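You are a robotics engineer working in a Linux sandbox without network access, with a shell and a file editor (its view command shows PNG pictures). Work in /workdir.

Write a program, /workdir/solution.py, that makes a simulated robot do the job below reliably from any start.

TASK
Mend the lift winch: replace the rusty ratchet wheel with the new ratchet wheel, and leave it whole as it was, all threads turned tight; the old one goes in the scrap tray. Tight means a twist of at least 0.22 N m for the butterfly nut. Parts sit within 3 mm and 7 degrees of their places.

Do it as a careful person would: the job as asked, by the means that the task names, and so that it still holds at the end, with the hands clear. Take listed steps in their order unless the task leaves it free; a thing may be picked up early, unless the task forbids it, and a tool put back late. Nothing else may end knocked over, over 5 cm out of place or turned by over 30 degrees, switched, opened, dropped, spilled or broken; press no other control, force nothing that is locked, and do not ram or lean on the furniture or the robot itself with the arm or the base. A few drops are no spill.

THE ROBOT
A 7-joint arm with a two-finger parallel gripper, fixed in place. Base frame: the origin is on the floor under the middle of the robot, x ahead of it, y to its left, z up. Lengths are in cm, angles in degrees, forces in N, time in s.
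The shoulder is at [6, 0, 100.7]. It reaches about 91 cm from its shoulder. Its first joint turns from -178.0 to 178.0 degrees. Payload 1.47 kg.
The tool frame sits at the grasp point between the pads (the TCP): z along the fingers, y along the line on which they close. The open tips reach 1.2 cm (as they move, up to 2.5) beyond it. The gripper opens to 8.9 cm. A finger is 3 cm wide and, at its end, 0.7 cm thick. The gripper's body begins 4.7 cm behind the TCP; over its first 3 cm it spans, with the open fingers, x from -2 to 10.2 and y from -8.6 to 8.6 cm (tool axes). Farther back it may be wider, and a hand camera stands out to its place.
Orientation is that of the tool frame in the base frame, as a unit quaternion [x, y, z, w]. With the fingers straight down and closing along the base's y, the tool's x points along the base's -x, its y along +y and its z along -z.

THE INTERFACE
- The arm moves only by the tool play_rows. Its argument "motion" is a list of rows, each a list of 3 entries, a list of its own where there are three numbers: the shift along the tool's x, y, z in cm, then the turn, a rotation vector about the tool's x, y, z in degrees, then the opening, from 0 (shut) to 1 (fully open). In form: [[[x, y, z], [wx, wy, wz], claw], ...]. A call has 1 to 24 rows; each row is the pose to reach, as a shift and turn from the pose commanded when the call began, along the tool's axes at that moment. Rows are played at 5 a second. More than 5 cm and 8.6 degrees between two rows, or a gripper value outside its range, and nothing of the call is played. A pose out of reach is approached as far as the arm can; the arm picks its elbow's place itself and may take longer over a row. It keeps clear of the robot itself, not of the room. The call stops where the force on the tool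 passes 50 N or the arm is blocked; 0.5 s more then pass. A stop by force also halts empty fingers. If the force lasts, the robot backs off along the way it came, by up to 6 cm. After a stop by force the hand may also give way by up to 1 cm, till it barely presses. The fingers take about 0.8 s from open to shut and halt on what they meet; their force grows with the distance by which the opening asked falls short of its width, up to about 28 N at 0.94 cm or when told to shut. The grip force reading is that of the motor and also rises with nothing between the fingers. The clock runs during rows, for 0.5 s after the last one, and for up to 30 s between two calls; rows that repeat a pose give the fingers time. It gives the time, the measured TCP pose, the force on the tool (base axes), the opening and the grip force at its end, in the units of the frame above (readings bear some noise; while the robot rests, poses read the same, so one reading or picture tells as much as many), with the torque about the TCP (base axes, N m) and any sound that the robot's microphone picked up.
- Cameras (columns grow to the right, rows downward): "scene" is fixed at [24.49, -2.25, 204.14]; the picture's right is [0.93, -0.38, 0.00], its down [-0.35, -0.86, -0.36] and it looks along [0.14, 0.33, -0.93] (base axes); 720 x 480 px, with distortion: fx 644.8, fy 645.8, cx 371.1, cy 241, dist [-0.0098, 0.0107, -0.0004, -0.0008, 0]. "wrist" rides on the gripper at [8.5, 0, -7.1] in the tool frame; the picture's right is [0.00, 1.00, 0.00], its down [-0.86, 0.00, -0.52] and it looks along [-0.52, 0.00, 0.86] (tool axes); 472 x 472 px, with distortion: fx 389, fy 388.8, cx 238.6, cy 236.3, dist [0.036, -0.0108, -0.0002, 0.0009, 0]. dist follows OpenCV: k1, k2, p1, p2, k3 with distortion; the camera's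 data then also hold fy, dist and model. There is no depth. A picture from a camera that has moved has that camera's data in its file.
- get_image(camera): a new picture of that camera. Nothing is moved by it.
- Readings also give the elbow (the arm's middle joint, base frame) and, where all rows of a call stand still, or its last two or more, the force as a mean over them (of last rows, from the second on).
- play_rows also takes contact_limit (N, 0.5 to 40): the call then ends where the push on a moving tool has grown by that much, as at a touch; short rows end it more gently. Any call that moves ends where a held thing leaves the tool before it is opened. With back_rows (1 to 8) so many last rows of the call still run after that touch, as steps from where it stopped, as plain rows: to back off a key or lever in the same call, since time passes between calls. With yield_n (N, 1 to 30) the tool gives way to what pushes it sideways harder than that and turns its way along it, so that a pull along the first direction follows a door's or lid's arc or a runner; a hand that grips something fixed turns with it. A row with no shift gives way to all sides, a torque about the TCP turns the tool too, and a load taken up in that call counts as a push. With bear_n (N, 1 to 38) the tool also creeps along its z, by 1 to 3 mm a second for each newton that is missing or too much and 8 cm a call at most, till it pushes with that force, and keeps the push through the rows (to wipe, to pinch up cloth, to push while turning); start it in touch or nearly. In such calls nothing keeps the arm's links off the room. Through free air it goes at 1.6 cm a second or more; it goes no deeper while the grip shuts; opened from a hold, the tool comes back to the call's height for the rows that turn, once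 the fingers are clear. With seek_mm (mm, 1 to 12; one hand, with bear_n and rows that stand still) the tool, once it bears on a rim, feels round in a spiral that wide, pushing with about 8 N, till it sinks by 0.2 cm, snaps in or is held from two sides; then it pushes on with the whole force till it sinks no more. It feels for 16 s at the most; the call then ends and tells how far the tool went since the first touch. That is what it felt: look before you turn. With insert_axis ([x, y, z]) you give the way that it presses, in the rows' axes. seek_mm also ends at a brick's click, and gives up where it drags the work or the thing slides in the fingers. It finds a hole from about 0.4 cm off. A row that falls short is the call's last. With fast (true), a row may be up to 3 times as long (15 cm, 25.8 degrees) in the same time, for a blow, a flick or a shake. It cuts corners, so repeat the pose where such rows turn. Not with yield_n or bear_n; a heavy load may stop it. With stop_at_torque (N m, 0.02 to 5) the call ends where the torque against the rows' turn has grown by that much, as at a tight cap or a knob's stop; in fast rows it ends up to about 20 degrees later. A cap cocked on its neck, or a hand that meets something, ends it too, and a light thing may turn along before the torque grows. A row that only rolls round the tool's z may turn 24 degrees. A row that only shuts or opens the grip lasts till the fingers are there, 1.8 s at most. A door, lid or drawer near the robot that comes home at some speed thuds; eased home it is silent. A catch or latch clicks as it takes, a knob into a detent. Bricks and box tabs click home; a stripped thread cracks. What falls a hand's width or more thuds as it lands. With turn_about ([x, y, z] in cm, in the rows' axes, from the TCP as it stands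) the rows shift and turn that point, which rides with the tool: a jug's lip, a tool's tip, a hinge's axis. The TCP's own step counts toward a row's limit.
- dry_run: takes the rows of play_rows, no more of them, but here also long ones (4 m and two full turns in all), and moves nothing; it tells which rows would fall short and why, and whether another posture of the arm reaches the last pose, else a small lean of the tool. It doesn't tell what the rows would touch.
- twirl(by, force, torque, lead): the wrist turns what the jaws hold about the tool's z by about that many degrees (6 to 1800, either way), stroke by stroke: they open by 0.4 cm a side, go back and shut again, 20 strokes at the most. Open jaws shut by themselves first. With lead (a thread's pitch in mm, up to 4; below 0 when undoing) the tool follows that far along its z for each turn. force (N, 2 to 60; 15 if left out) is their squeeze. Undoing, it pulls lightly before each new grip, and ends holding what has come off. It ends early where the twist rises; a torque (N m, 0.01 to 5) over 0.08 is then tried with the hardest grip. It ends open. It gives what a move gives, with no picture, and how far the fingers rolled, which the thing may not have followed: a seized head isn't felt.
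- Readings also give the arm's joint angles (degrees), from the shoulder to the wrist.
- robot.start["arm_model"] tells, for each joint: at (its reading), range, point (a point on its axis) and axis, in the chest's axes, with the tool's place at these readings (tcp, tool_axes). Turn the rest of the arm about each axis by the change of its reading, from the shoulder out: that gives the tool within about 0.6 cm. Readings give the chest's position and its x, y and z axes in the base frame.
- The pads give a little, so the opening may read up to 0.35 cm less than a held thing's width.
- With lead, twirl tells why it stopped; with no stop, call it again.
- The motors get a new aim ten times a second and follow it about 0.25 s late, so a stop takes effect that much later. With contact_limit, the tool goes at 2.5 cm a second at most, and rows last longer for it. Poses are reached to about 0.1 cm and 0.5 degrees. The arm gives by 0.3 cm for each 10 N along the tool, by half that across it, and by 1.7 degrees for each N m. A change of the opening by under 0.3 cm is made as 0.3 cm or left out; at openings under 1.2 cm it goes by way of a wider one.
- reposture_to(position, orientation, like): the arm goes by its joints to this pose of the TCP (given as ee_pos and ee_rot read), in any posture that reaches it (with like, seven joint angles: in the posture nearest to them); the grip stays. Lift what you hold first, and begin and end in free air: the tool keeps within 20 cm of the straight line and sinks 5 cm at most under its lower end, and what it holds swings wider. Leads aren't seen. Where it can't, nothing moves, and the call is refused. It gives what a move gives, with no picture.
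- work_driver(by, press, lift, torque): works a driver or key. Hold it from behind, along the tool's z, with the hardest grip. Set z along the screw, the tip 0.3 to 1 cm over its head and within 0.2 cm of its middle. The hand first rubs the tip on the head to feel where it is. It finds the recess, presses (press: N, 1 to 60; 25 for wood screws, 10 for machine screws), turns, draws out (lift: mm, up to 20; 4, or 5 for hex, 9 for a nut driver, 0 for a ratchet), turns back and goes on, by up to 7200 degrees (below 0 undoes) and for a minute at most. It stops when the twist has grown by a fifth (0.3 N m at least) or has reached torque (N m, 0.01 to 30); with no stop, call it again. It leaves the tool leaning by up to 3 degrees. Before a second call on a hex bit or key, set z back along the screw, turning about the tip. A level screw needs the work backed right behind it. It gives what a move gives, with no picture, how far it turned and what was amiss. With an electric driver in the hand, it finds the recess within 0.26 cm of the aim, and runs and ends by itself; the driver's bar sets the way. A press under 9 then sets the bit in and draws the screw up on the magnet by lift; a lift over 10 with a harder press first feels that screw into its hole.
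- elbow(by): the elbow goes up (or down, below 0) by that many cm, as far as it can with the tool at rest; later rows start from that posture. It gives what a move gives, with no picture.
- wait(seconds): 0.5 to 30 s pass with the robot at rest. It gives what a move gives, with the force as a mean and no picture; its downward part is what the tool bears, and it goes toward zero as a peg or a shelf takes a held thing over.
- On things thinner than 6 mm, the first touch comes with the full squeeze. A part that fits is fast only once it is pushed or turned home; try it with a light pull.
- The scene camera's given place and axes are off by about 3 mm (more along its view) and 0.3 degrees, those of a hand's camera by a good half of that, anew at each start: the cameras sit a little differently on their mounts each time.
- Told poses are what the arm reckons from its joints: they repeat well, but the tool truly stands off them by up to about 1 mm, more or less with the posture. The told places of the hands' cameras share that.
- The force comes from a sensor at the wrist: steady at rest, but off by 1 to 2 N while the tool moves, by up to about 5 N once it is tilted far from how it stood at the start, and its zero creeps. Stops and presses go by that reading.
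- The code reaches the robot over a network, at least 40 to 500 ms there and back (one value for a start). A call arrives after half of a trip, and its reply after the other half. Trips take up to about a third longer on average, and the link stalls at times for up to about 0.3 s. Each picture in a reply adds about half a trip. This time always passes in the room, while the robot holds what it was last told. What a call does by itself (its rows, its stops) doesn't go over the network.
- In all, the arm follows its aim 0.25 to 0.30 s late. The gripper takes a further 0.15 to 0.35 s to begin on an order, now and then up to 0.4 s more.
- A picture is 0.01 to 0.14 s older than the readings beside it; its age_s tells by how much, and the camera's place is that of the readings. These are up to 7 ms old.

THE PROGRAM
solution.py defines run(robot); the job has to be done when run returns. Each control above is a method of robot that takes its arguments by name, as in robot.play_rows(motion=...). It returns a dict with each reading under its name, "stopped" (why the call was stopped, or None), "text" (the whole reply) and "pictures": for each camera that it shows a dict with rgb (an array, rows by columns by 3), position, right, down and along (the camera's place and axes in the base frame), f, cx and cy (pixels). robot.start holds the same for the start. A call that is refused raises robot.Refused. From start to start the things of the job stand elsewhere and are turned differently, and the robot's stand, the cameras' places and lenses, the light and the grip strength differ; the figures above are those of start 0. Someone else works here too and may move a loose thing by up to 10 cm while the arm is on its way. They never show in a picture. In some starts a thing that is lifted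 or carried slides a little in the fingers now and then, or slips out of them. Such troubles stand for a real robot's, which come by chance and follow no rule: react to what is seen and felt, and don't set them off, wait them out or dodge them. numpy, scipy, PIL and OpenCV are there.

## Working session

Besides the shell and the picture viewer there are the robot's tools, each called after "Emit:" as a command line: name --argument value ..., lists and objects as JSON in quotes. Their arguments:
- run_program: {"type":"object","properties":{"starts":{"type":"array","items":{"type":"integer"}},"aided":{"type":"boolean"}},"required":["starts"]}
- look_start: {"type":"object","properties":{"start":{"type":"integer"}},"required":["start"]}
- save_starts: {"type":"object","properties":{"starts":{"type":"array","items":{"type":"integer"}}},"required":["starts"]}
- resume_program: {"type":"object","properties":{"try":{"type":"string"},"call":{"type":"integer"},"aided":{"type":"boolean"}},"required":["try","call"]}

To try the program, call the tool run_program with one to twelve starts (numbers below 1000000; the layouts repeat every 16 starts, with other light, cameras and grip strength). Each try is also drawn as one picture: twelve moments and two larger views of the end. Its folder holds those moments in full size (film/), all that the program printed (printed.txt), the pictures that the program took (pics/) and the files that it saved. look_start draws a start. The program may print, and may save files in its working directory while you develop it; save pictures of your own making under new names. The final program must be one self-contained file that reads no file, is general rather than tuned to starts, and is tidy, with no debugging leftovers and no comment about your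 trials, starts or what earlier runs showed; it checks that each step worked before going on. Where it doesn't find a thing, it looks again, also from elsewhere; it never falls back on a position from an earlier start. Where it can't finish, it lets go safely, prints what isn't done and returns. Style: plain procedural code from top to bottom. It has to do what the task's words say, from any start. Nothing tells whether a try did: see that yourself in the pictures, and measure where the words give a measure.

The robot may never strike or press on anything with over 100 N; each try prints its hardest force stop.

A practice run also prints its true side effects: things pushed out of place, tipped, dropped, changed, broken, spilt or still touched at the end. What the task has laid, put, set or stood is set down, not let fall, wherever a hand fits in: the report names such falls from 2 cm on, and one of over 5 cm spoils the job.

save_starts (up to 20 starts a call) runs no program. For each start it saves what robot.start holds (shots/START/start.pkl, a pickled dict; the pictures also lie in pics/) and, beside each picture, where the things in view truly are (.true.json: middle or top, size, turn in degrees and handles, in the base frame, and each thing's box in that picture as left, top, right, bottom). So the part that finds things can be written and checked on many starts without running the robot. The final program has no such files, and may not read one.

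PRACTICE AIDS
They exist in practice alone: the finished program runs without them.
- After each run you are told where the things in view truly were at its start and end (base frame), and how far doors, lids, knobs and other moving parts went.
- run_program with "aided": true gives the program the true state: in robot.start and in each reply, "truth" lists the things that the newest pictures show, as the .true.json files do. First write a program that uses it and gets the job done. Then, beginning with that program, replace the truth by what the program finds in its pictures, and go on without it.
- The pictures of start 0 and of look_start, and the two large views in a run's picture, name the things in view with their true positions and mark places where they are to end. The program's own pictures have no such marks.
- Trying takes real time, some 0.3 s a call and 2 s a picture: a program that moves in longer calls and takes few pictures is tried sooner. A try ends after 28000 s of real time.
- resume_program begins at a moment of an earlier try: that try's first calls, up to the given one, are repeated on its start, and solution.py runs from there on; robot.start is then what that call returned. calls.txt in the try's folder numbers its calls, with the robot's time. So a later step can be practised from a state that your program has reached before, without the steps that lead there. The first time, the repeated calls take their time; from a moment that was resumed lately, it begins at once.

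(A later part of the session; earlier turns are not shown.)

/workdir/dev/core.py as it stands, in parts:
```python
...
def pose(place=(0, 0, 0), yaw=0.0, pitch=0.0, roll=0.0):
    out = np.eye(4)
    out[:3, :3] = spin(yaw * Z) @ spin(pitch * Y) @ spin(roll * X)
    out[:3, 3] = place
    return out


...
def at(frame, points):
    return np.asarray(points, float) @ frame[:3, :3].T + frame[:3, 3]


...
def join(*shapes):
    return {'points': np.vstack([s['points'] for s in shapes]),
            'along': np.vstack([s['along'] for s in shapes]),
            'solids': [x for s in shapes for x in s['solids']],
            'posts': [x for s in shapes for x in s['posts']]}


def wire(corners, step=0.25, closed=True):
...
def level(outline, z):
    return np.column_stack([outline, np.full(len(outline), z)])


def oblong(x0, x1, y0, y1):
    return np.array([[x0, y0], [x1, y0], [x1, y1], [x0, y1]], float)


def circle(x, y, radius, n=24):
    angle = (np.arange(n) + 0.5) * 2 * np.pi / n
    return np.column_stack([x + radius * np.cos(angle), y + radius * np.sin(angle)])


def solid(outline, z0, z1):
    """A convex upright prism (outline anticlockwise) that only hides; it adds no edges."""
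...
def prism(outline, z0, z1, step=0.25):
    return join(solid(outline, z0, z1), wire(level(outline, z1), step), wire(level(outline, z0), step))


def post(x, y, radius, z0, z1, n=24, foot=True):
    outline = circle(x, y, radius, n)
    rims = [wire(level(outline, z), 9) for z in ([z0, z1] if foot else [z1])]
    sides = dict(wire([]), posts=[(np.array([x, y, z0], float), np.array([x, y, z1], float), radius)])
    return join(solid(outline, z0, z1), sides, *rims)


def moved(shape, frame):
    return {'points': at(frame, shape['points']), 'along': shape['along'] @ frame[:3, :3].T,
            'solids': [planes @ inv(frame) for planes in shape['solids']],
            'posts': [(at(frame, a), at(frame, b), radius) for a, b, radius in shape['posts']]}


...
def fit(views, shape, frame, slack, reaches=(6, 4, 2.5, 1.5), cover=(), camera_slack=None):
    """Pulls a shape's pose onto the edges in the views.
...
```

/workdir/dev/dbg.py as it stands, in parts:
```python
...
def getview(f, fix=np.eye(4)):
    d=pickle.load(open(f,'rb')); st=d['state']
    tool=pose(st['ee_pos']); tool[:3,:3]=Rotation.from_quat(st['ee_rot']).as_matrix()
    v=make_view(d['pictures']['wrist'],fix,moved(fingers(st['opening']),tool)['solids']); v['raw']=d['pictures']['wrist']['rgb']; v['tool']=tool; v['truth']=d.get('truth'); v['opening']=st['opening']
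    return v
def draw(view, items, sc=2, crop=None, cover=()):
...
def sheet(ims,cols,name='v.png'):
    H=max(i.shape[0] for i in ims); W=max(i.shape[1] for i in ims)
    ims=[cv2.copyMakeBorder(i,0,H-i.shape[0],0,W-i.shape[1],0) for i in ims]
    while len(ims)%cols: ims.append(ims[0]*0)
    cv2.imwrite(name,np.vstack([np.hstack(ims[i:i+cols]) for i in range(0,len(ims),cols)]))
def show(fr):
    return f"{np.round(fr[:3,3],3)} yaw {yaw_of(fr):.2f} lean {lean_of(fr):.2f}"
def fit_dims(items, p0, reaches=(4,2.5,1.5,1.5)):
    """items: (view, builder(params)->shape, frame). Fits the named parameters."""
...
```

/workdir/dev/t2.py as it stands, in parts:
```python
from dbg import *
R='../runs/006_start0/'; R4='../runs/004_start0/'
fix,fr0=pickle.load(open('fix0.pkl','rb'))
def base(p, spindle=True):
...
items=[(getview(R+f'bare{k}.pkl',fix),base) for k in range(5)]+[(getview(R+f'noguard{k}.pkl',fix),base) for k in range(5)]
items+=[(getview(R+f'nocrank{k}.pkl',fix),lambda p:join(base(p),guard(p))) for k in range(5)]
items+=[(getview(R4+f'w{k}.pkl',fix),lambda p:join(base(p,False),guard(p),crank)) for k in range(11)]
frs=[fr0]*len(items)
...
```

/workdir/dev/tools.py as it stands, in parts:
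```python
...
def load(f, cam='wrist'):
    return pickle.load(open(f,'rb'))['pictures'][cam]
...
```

View /workdir/dev/v.png

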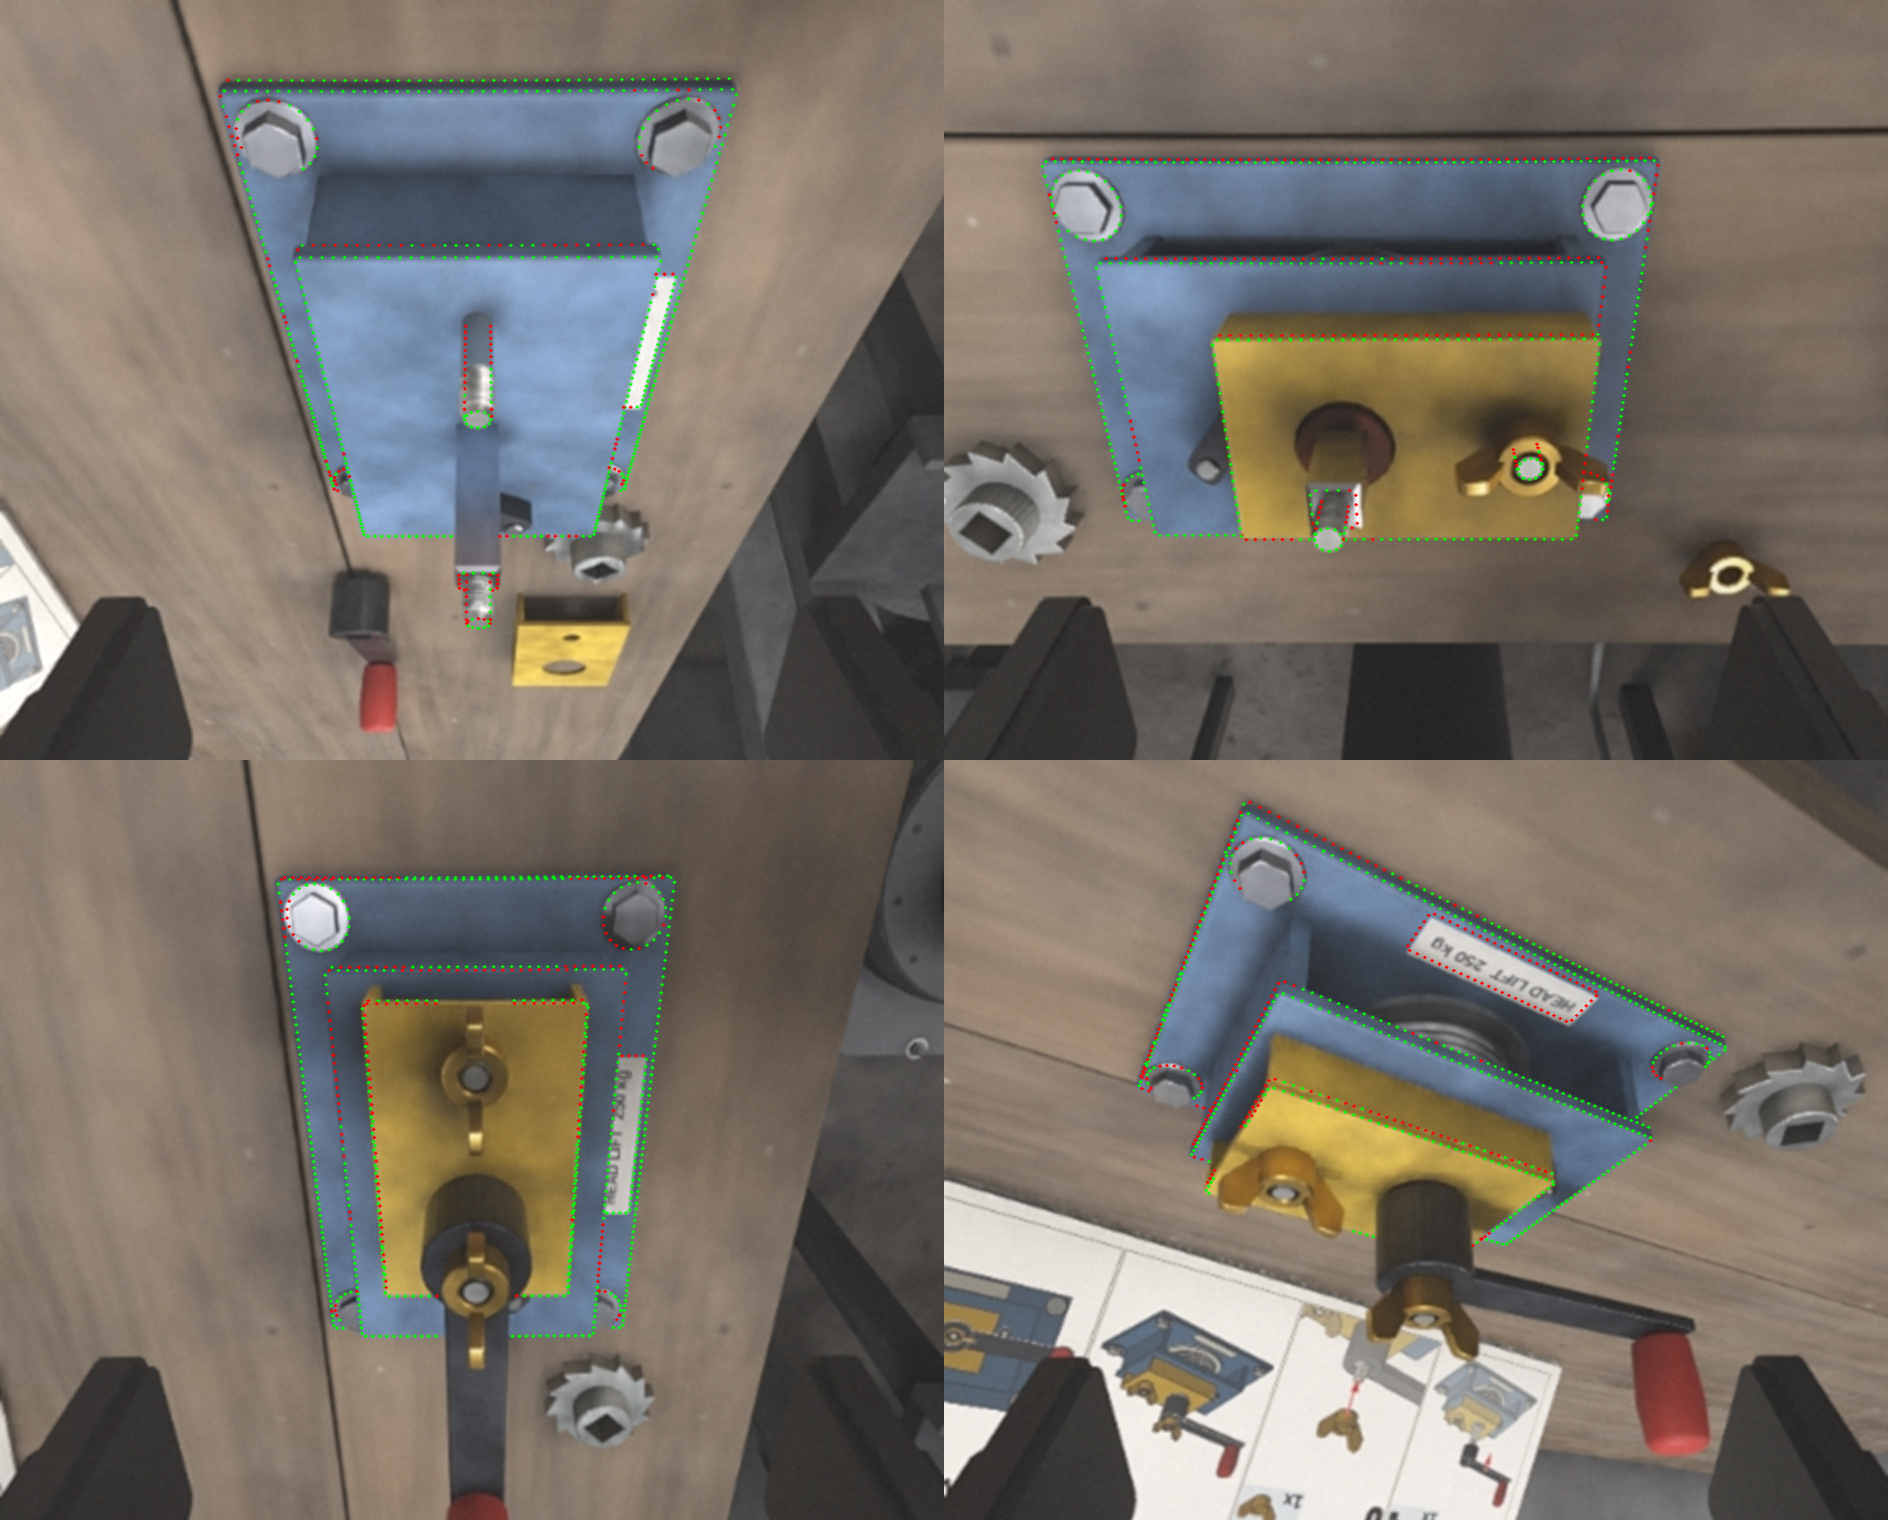

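```bash
cd /workdir/dev; cat > t3.py <<'EOF'
from dbg import *
R='../runs/006_start0/'; R4='../runs/004_start0/'
fix,fr0=pickle.load(open('fix0.pkl','rb'))
def wheel(p):
    a=np.radians(np.repeat(np.arange(12)*30.,2)+np.tile([p['a0'],p['a1']],12)); r=np.tile([p['ro'],p['ri']],12)
    o=np.column_stack([r*np.cos(a),r*np.sin(a)])
    return join(wire(level(o,p['t']),0.3),wire(level(o,0),0.3),solid(circle(0,0,2.05),0,p['t']),post(0,0,p['rh'],p['t'],p['h']),wire(level(oblong(-p['s'],p['s'],-p['s'],p['s']),p['h']),0.15))
def nut(p):
    w=np.array([[p['x0'],p['z0']],[p['x1'],p['z1']],[p['x2'],p['z2']],[p['x3'],p['z3']],[p['x4'],p['z4']],[p['x5'],p['z5']]])
    wing=moved(prism(w,-p['w'],p['w'],0.2),pose(roll=90))
    return join(wing,moved(wing,pose(yaw=180)),post(0,0,p['r'],0,p['h']),wire(level(circle(0,0,p['rb'],12),p['h']),9))
def guard(p):
    s=[wire(level(oblong(p['g0'],p['g1'],-p['gv'],p['gv']),p['gz'])),solid(oblong(p['g0'],p['g1'],-p['gv'],p['gv']),p['gz']-p['gt'],p['gz'])]
    for k in (-1,1):
        y0,y1=sorted([k*p['gv'],k*(p['gv']-p['gt'])]); s+=[solid(oblong(p['g0'],p['g1'],y0,y1),0,p['gz']),wire([[p['g0'],k*p['gv'],p['gz']],[p['g0'],k*p['gv'],0],[p['g1'],k*p['gv'],0],[p['g1'],k*p['gv'],p['gz']]],closed=False)]
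    s+=[wire(level(circle(0,0,p['r0']),p['gz']),9),wire(level(circle(p['su'],0,p['r1'],12),p['gz']),9)]
    return join(*s)
def crank(p):
    return join(post(0,0,p['r'],0,p['h']),wire(level(oblong(-p['s'],p['s'],-p['s'],p['s']),p['h']),0.2),prism(oblong(p['e'],-1.0,-p['w'],p['w']),p['a0'],p['a1']),
       post(p['hu'],0,p['hr'],p['a1']+1,p['hz']-1,foot=False) if 0 else solid(circle(p['hu'],0,1.15),p['a1'],p['hz']), wire(level(circle(p['hu'],0,p['ht']),p['hz']),9), wire(level(circle(p['hu'],0,p['hb']),p['a1']),9))
def tray(p):
    return join(wire(level(oblong(-p['a'],p['a'],-p['b'],p['b']),p['h'])),wire(level(oblong(-p['a2'],p['a2'],-p['b2'],p['b2']),p['h'])))
def run(build,p,files,frs,slack,n=4,name=''):
    vs=[getview(f,fix) for f in files]
    if not isinstance(frs,list): frs=[frs]*len(vs)
    for it in range(n):
        out=[fit([v],build(p),f,slack,reaches=(5,2.5,1.5) if it==0 else (2,1.5)) for v,f in zip(vs,frs)]
        frs=[o[0] for o in out]
        p=fit_dims([(v,build,f) for v,f in zip(vs,frs)],p,(2.5,1.5))
    print(name,p)
    for o in out: print('   ',show(o[0]),round(o[1],2))
    return [(v,build(p),f) for v,f in zip(vs,frs)]
ims=[]
z=73.88
o=run(wheel,dict(a0=0,a1=2,ro=2.3,ri=1.9,t=0.9,rh=1.15,h=2.2,s=0.62),[R+f'new{k}.pkl' for k in range(4)],pose([24.9,45.4,z],178),[1,1,0,0,0,5],name='wheel')
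ims+=[draw(v,[(s,f)],4,(at(f,[0,0,1]),235)) for v,s,f in o]
S=at(fr0,[0,0,8.8]);S[2]=z+8.8; G=at(fr0,[4.6,0,5.9]);G[2]=z+5.9
o=run(nut,dict(x0=0.75,z0=0.15,x1=1.85,z1=1.15,x2=1.85,z2=1.75,x3=1.6,z3=2.1,x4=1.1,z4=2.1,x5=0.6,z5=1.0,w=0.2,r=0.82,h=1.0,rb=0.42),[R+'nut0.pkl',R+'nut1.pkl']+[R4+f'w{k}.pkl' for k in (3,5,9,10)]+[R+'nocrank1.pkl',R+'nocrank4.pkl'],[pose([41.05,25.45,z],-45)]*2+[pose(G,-45)]*6,[1,1,0,0,0,5],name='nut')
ims+=[draw(v,[(s,f)],4,(at(f,[0,0,1]),235)) for v,s,f in [o[k] for k in (0,1,5,6)]]
G=at(fr0,[0,0,4]);G[2]=z+4
o=run(guard,dict(g0=-3,g1=6.2,gv=2.9,gz=1.9,gt=0.3,r0=1.27,su=4.6,r1=0.48),[R+'guard0.pkl',R+'guard1.pkl',R+'guard_held.pkl'],[pose([17.05-1.13,53.7+1.13,z],-45)]*2+[pose([37.46,40.27,z+11],-45)],[1,1,0.3,0,0,5],name='guard')
ims+=[draw(v,[(s,f)],1.5,(at(f,[1.6,0,1]),235)) for v,s,f in o]
o=run(tray,dict(a=6.5,b=5,h=2.8,a2=6.2,b2=4.7),[R+'tray0.pkl'],pose([55.9,24.7,z],-45),[1,1,0,0,0,5],name='tray')
ims+=[draw(v,[(s,f)],1.5,(at(f,[0,0,1]),235)) for v,s,f in o]
C=at(fr0,[0,0,4]);C[2]=z+6.2
o=run(crank,dict(r=1.45,h=2.6,s=0.62,e=-10.6,w=0.85,a0=2.1,a1=2.55,hu=-9.4,hr=1.2,hz=6.6,ht=0.9,hb=1.0),[R+f'crank{k}.pkl' for k in range(3)]+[R4+f'w{k}.pkl' for k in (3,5,9,10)]+[R+'crank_held.pkl'],[pose([28.9,57.4,z+0.33],-45,-13)]*3+[pose(C,-45,-1)]*4+[pose(C+5*Z,-45,-2)],[1,1,0.1,1,1,5],name='crank')
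ims+=[draw(v,[(s,f)],1.5,(at(f,[-4,0,3]),235)) for v,s,f in [o[k] for k in (0,1,6,7)]]
sheet(ims,4)
EOF
python3 t3.py
```

```text
wheel {'a0': -0.004, 'a1': 1.997, 'ro': 2.301, 'ri': 1.953, 't': 0.915, 'rh': 1.208, 'h': 2.254, 's': 0.625}
    [24.909 45.468 73.88 ] yaw 174.00 lean 0.00 0.66
    [24.919 45.436 73.88 ] yaw 174.36 lean 0.00 0.75
    [24.924 45.425 73.88 ] yaw 174.29 lean 0.00 0.73
    [24.926 45.413 73.88 ] yaw 178.09 lean 0.00 0.7
nut {'x0': 0.807, 'z0': 0.055, 'x1': 1.844, 'z1': 1.22, 'x2': 1.775, 'z2': 1.864, 'x3': 1.636, 'z3': 2.081, 'x4': 1.022, 'z4': 1.956, 'x5': 0.597, 'z5': 0.999, 'w': 0.183, 'r': 0.815, 'h': 1.097, 'rb': 0.492}
    [40.992 25.596 73.88 ] yaw -45.60 lean 0.00 0.72
    [40.976 25.512 73.88 ] yaw -44.70 lean 0.00 0.82
    [40.796 37.099 79.78 ] yaw -44.62 lean 0.00 0.76
    [40.758 37.127 79.78 ] yaw -44.80 lean 0.00 0.66
    [40.788 37.128 79.78 ] yaw -44.24 lean 0.00 0.83
    [40.774 37.249 79.78 ] yaw -45.70 lean 0.00 0.82
    [40.731 37.097 79.78 ] yaw -44.79 lean 0.00 0.8
    [40.713 37.16  79.78 ] yaw -44.93 lean 0.00 0.79
guard {'g0': -2.998, 'g1': 6.204, 'gv': 2.895, 'gz': 1.905, 'gt': 0.3, 'r0': 1.281, 'su': 4.603, 'r1': 0.478}
    [15.983 54.939 73.932] yaw -44.79 lean 0.00 0.97
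    [15.992 54.933 73.916] yaw -44.94 lean 0.00 1.0
    [37.505 40.343 84.901] yaw -44.86 lean 0.00 0.85
tray {'a': 6.475, 'b': 4.985, 'h': 2.783, 'a2': 6.251, 'b2': 4.758}
    [55.878 24.792 73.88 ] yaw -44.94 lean 0.00 0.89
crank {'r': 1.494, 'h': 2.622, 's': 0.632, 'e': -10.464, 'w': 0.879, 'a0': 2.144, 'a1': 2.561, 'hu': -9.473, 'hr': 1.2, 'hz': 6.536, 'ht': 0.953, 'hb': 1.0}
    [29.173 57.224 74.243] yaw -45.01 lean 12.78 0.67
    [29.2   57.183 74.257] yaw -45.28 lean 12.73 0.74
    [29.148 57.134 74.227] yaw -45.32 lean 12.83 0.69
    [37.539 40.371 80.087] yaw -45.03 lean 0.83 0.71
    [37.507 40.379 80.09 ] yaw -45.06 lean 1.13 0.75
    [37.522 40.388 80.109] yaw -44.66 lean 0.92 0.75
    [37.485 40.413 80.086] yaw -44.84 lean 1.08 0.7
    [37.492 40.411 85.17 ] yaw -44.98 lean 2.11 0.67
```

View /workdir/dev/v.png

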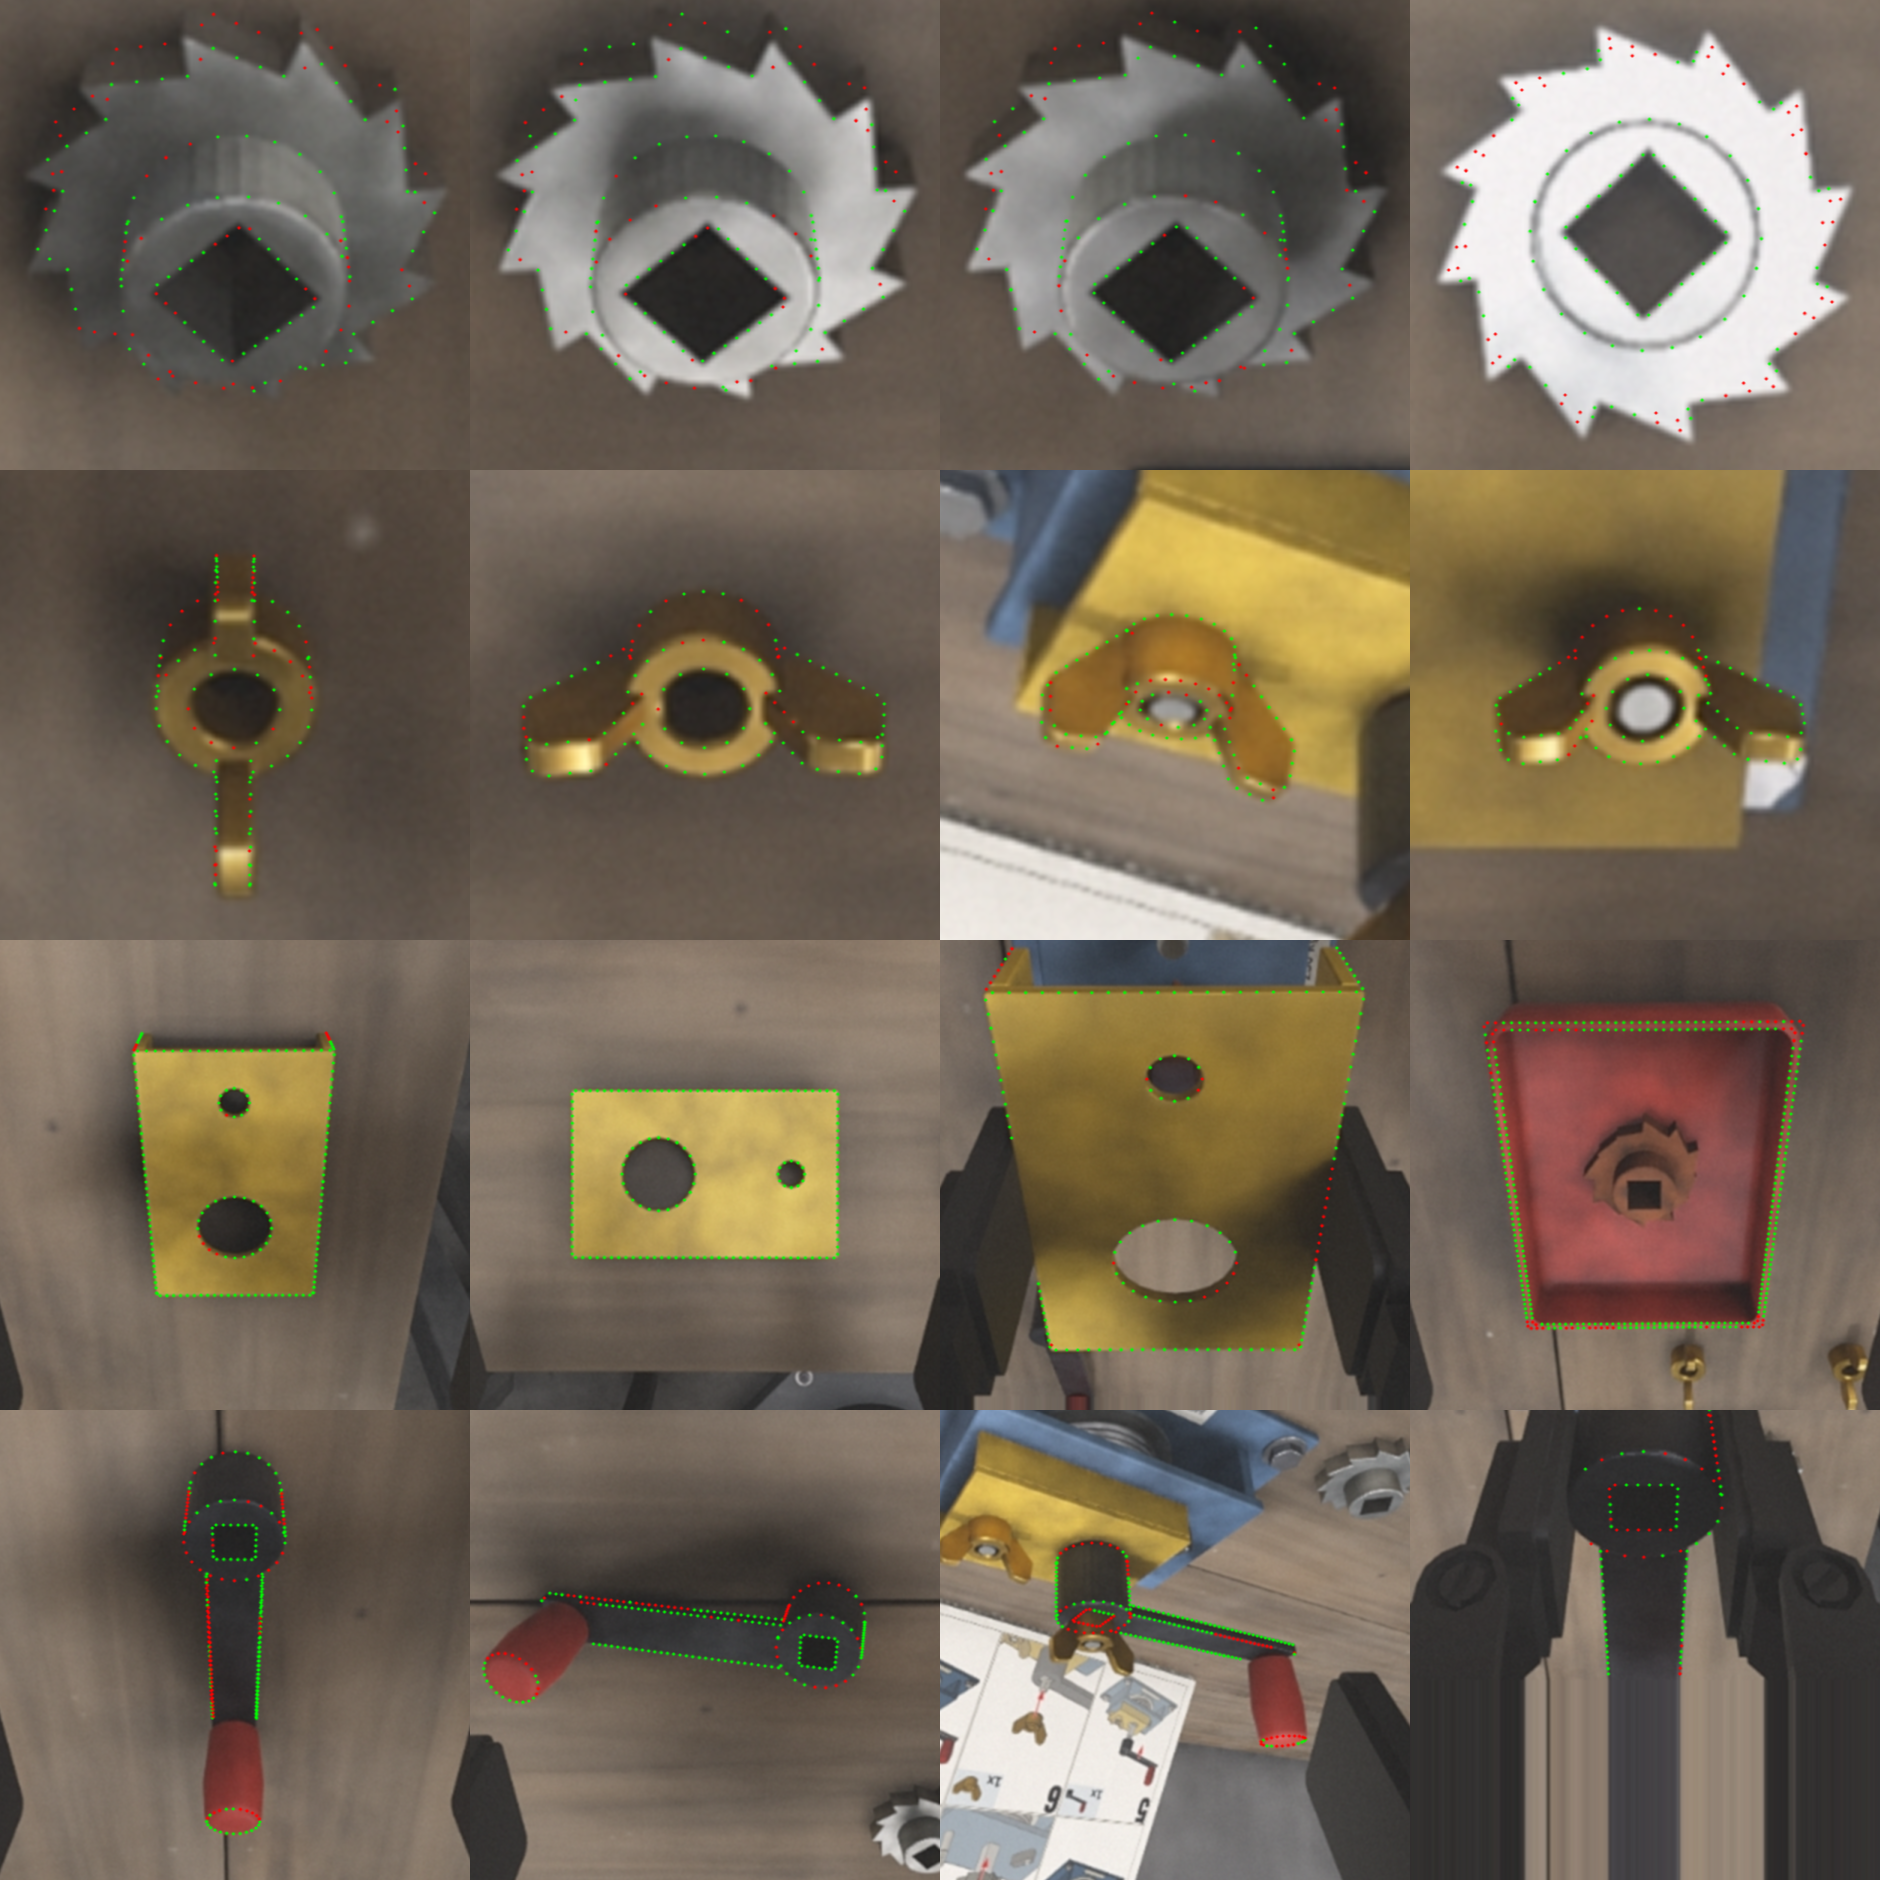

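```bash
cd /workdir/dev; cat > t4.py <<'EOF'
exec(open('t3.py').read().split("ims=[]")[0])
def wheel(p):
    a=np.radians(np.repeat(np.arange(12)*30.,2)+np.tile([p['a0'],p['a1']],12)); r=np.tile([p['ro'],p['ri']],12)
    o=np.column_stack([r*np.cos(a),r*np.sin(a)])
    return join(wire(level(o,p['t']),0.2),post(0,0,p['rh'],p['t'],p['h']),wire(level(oblong(-p['s'],p['s'],-p['s'],p['s']),p['h']),0.15))
ims=[];z=73.9
o=run(wheel,dict(a0=0,a1=2,ro=2.45,ri=1.95,t=0.8,rh=1.17,h=2.2,s=0.625),[R+f'new{k}.pkl' for k in range(4)],pose([24.9,45.42,z],178.2),[1,1,0,0,0,0.1],name='wheel')
ims+=[draw(v,[(s,f)],4,(at(f,[0,0,1]),235)) for v,s,f in o]
sheet(ims,4)
EOF
python3 t4.py
```

```text
wheel {'a0': -0.023, 'a1': 1.587, 'ro': 2.426, 'ri': 1.965, 't': 0.822, 'rh': 1.215, 'h': 2.164, 's': 0.63}
    [24.879 45.498 73.9  ] yaw 178.19 lean 0.00 0.84
    [24.888 45.406 73.9  ] yaw 178.20 lean 0.00 0.94
    [24.95  45.395 73.9  ] yaw 178.19 lean 0.00 0.91
    [24.928 45.411 73.9  ] yaw 178.20 lean 0.00 1.0
```

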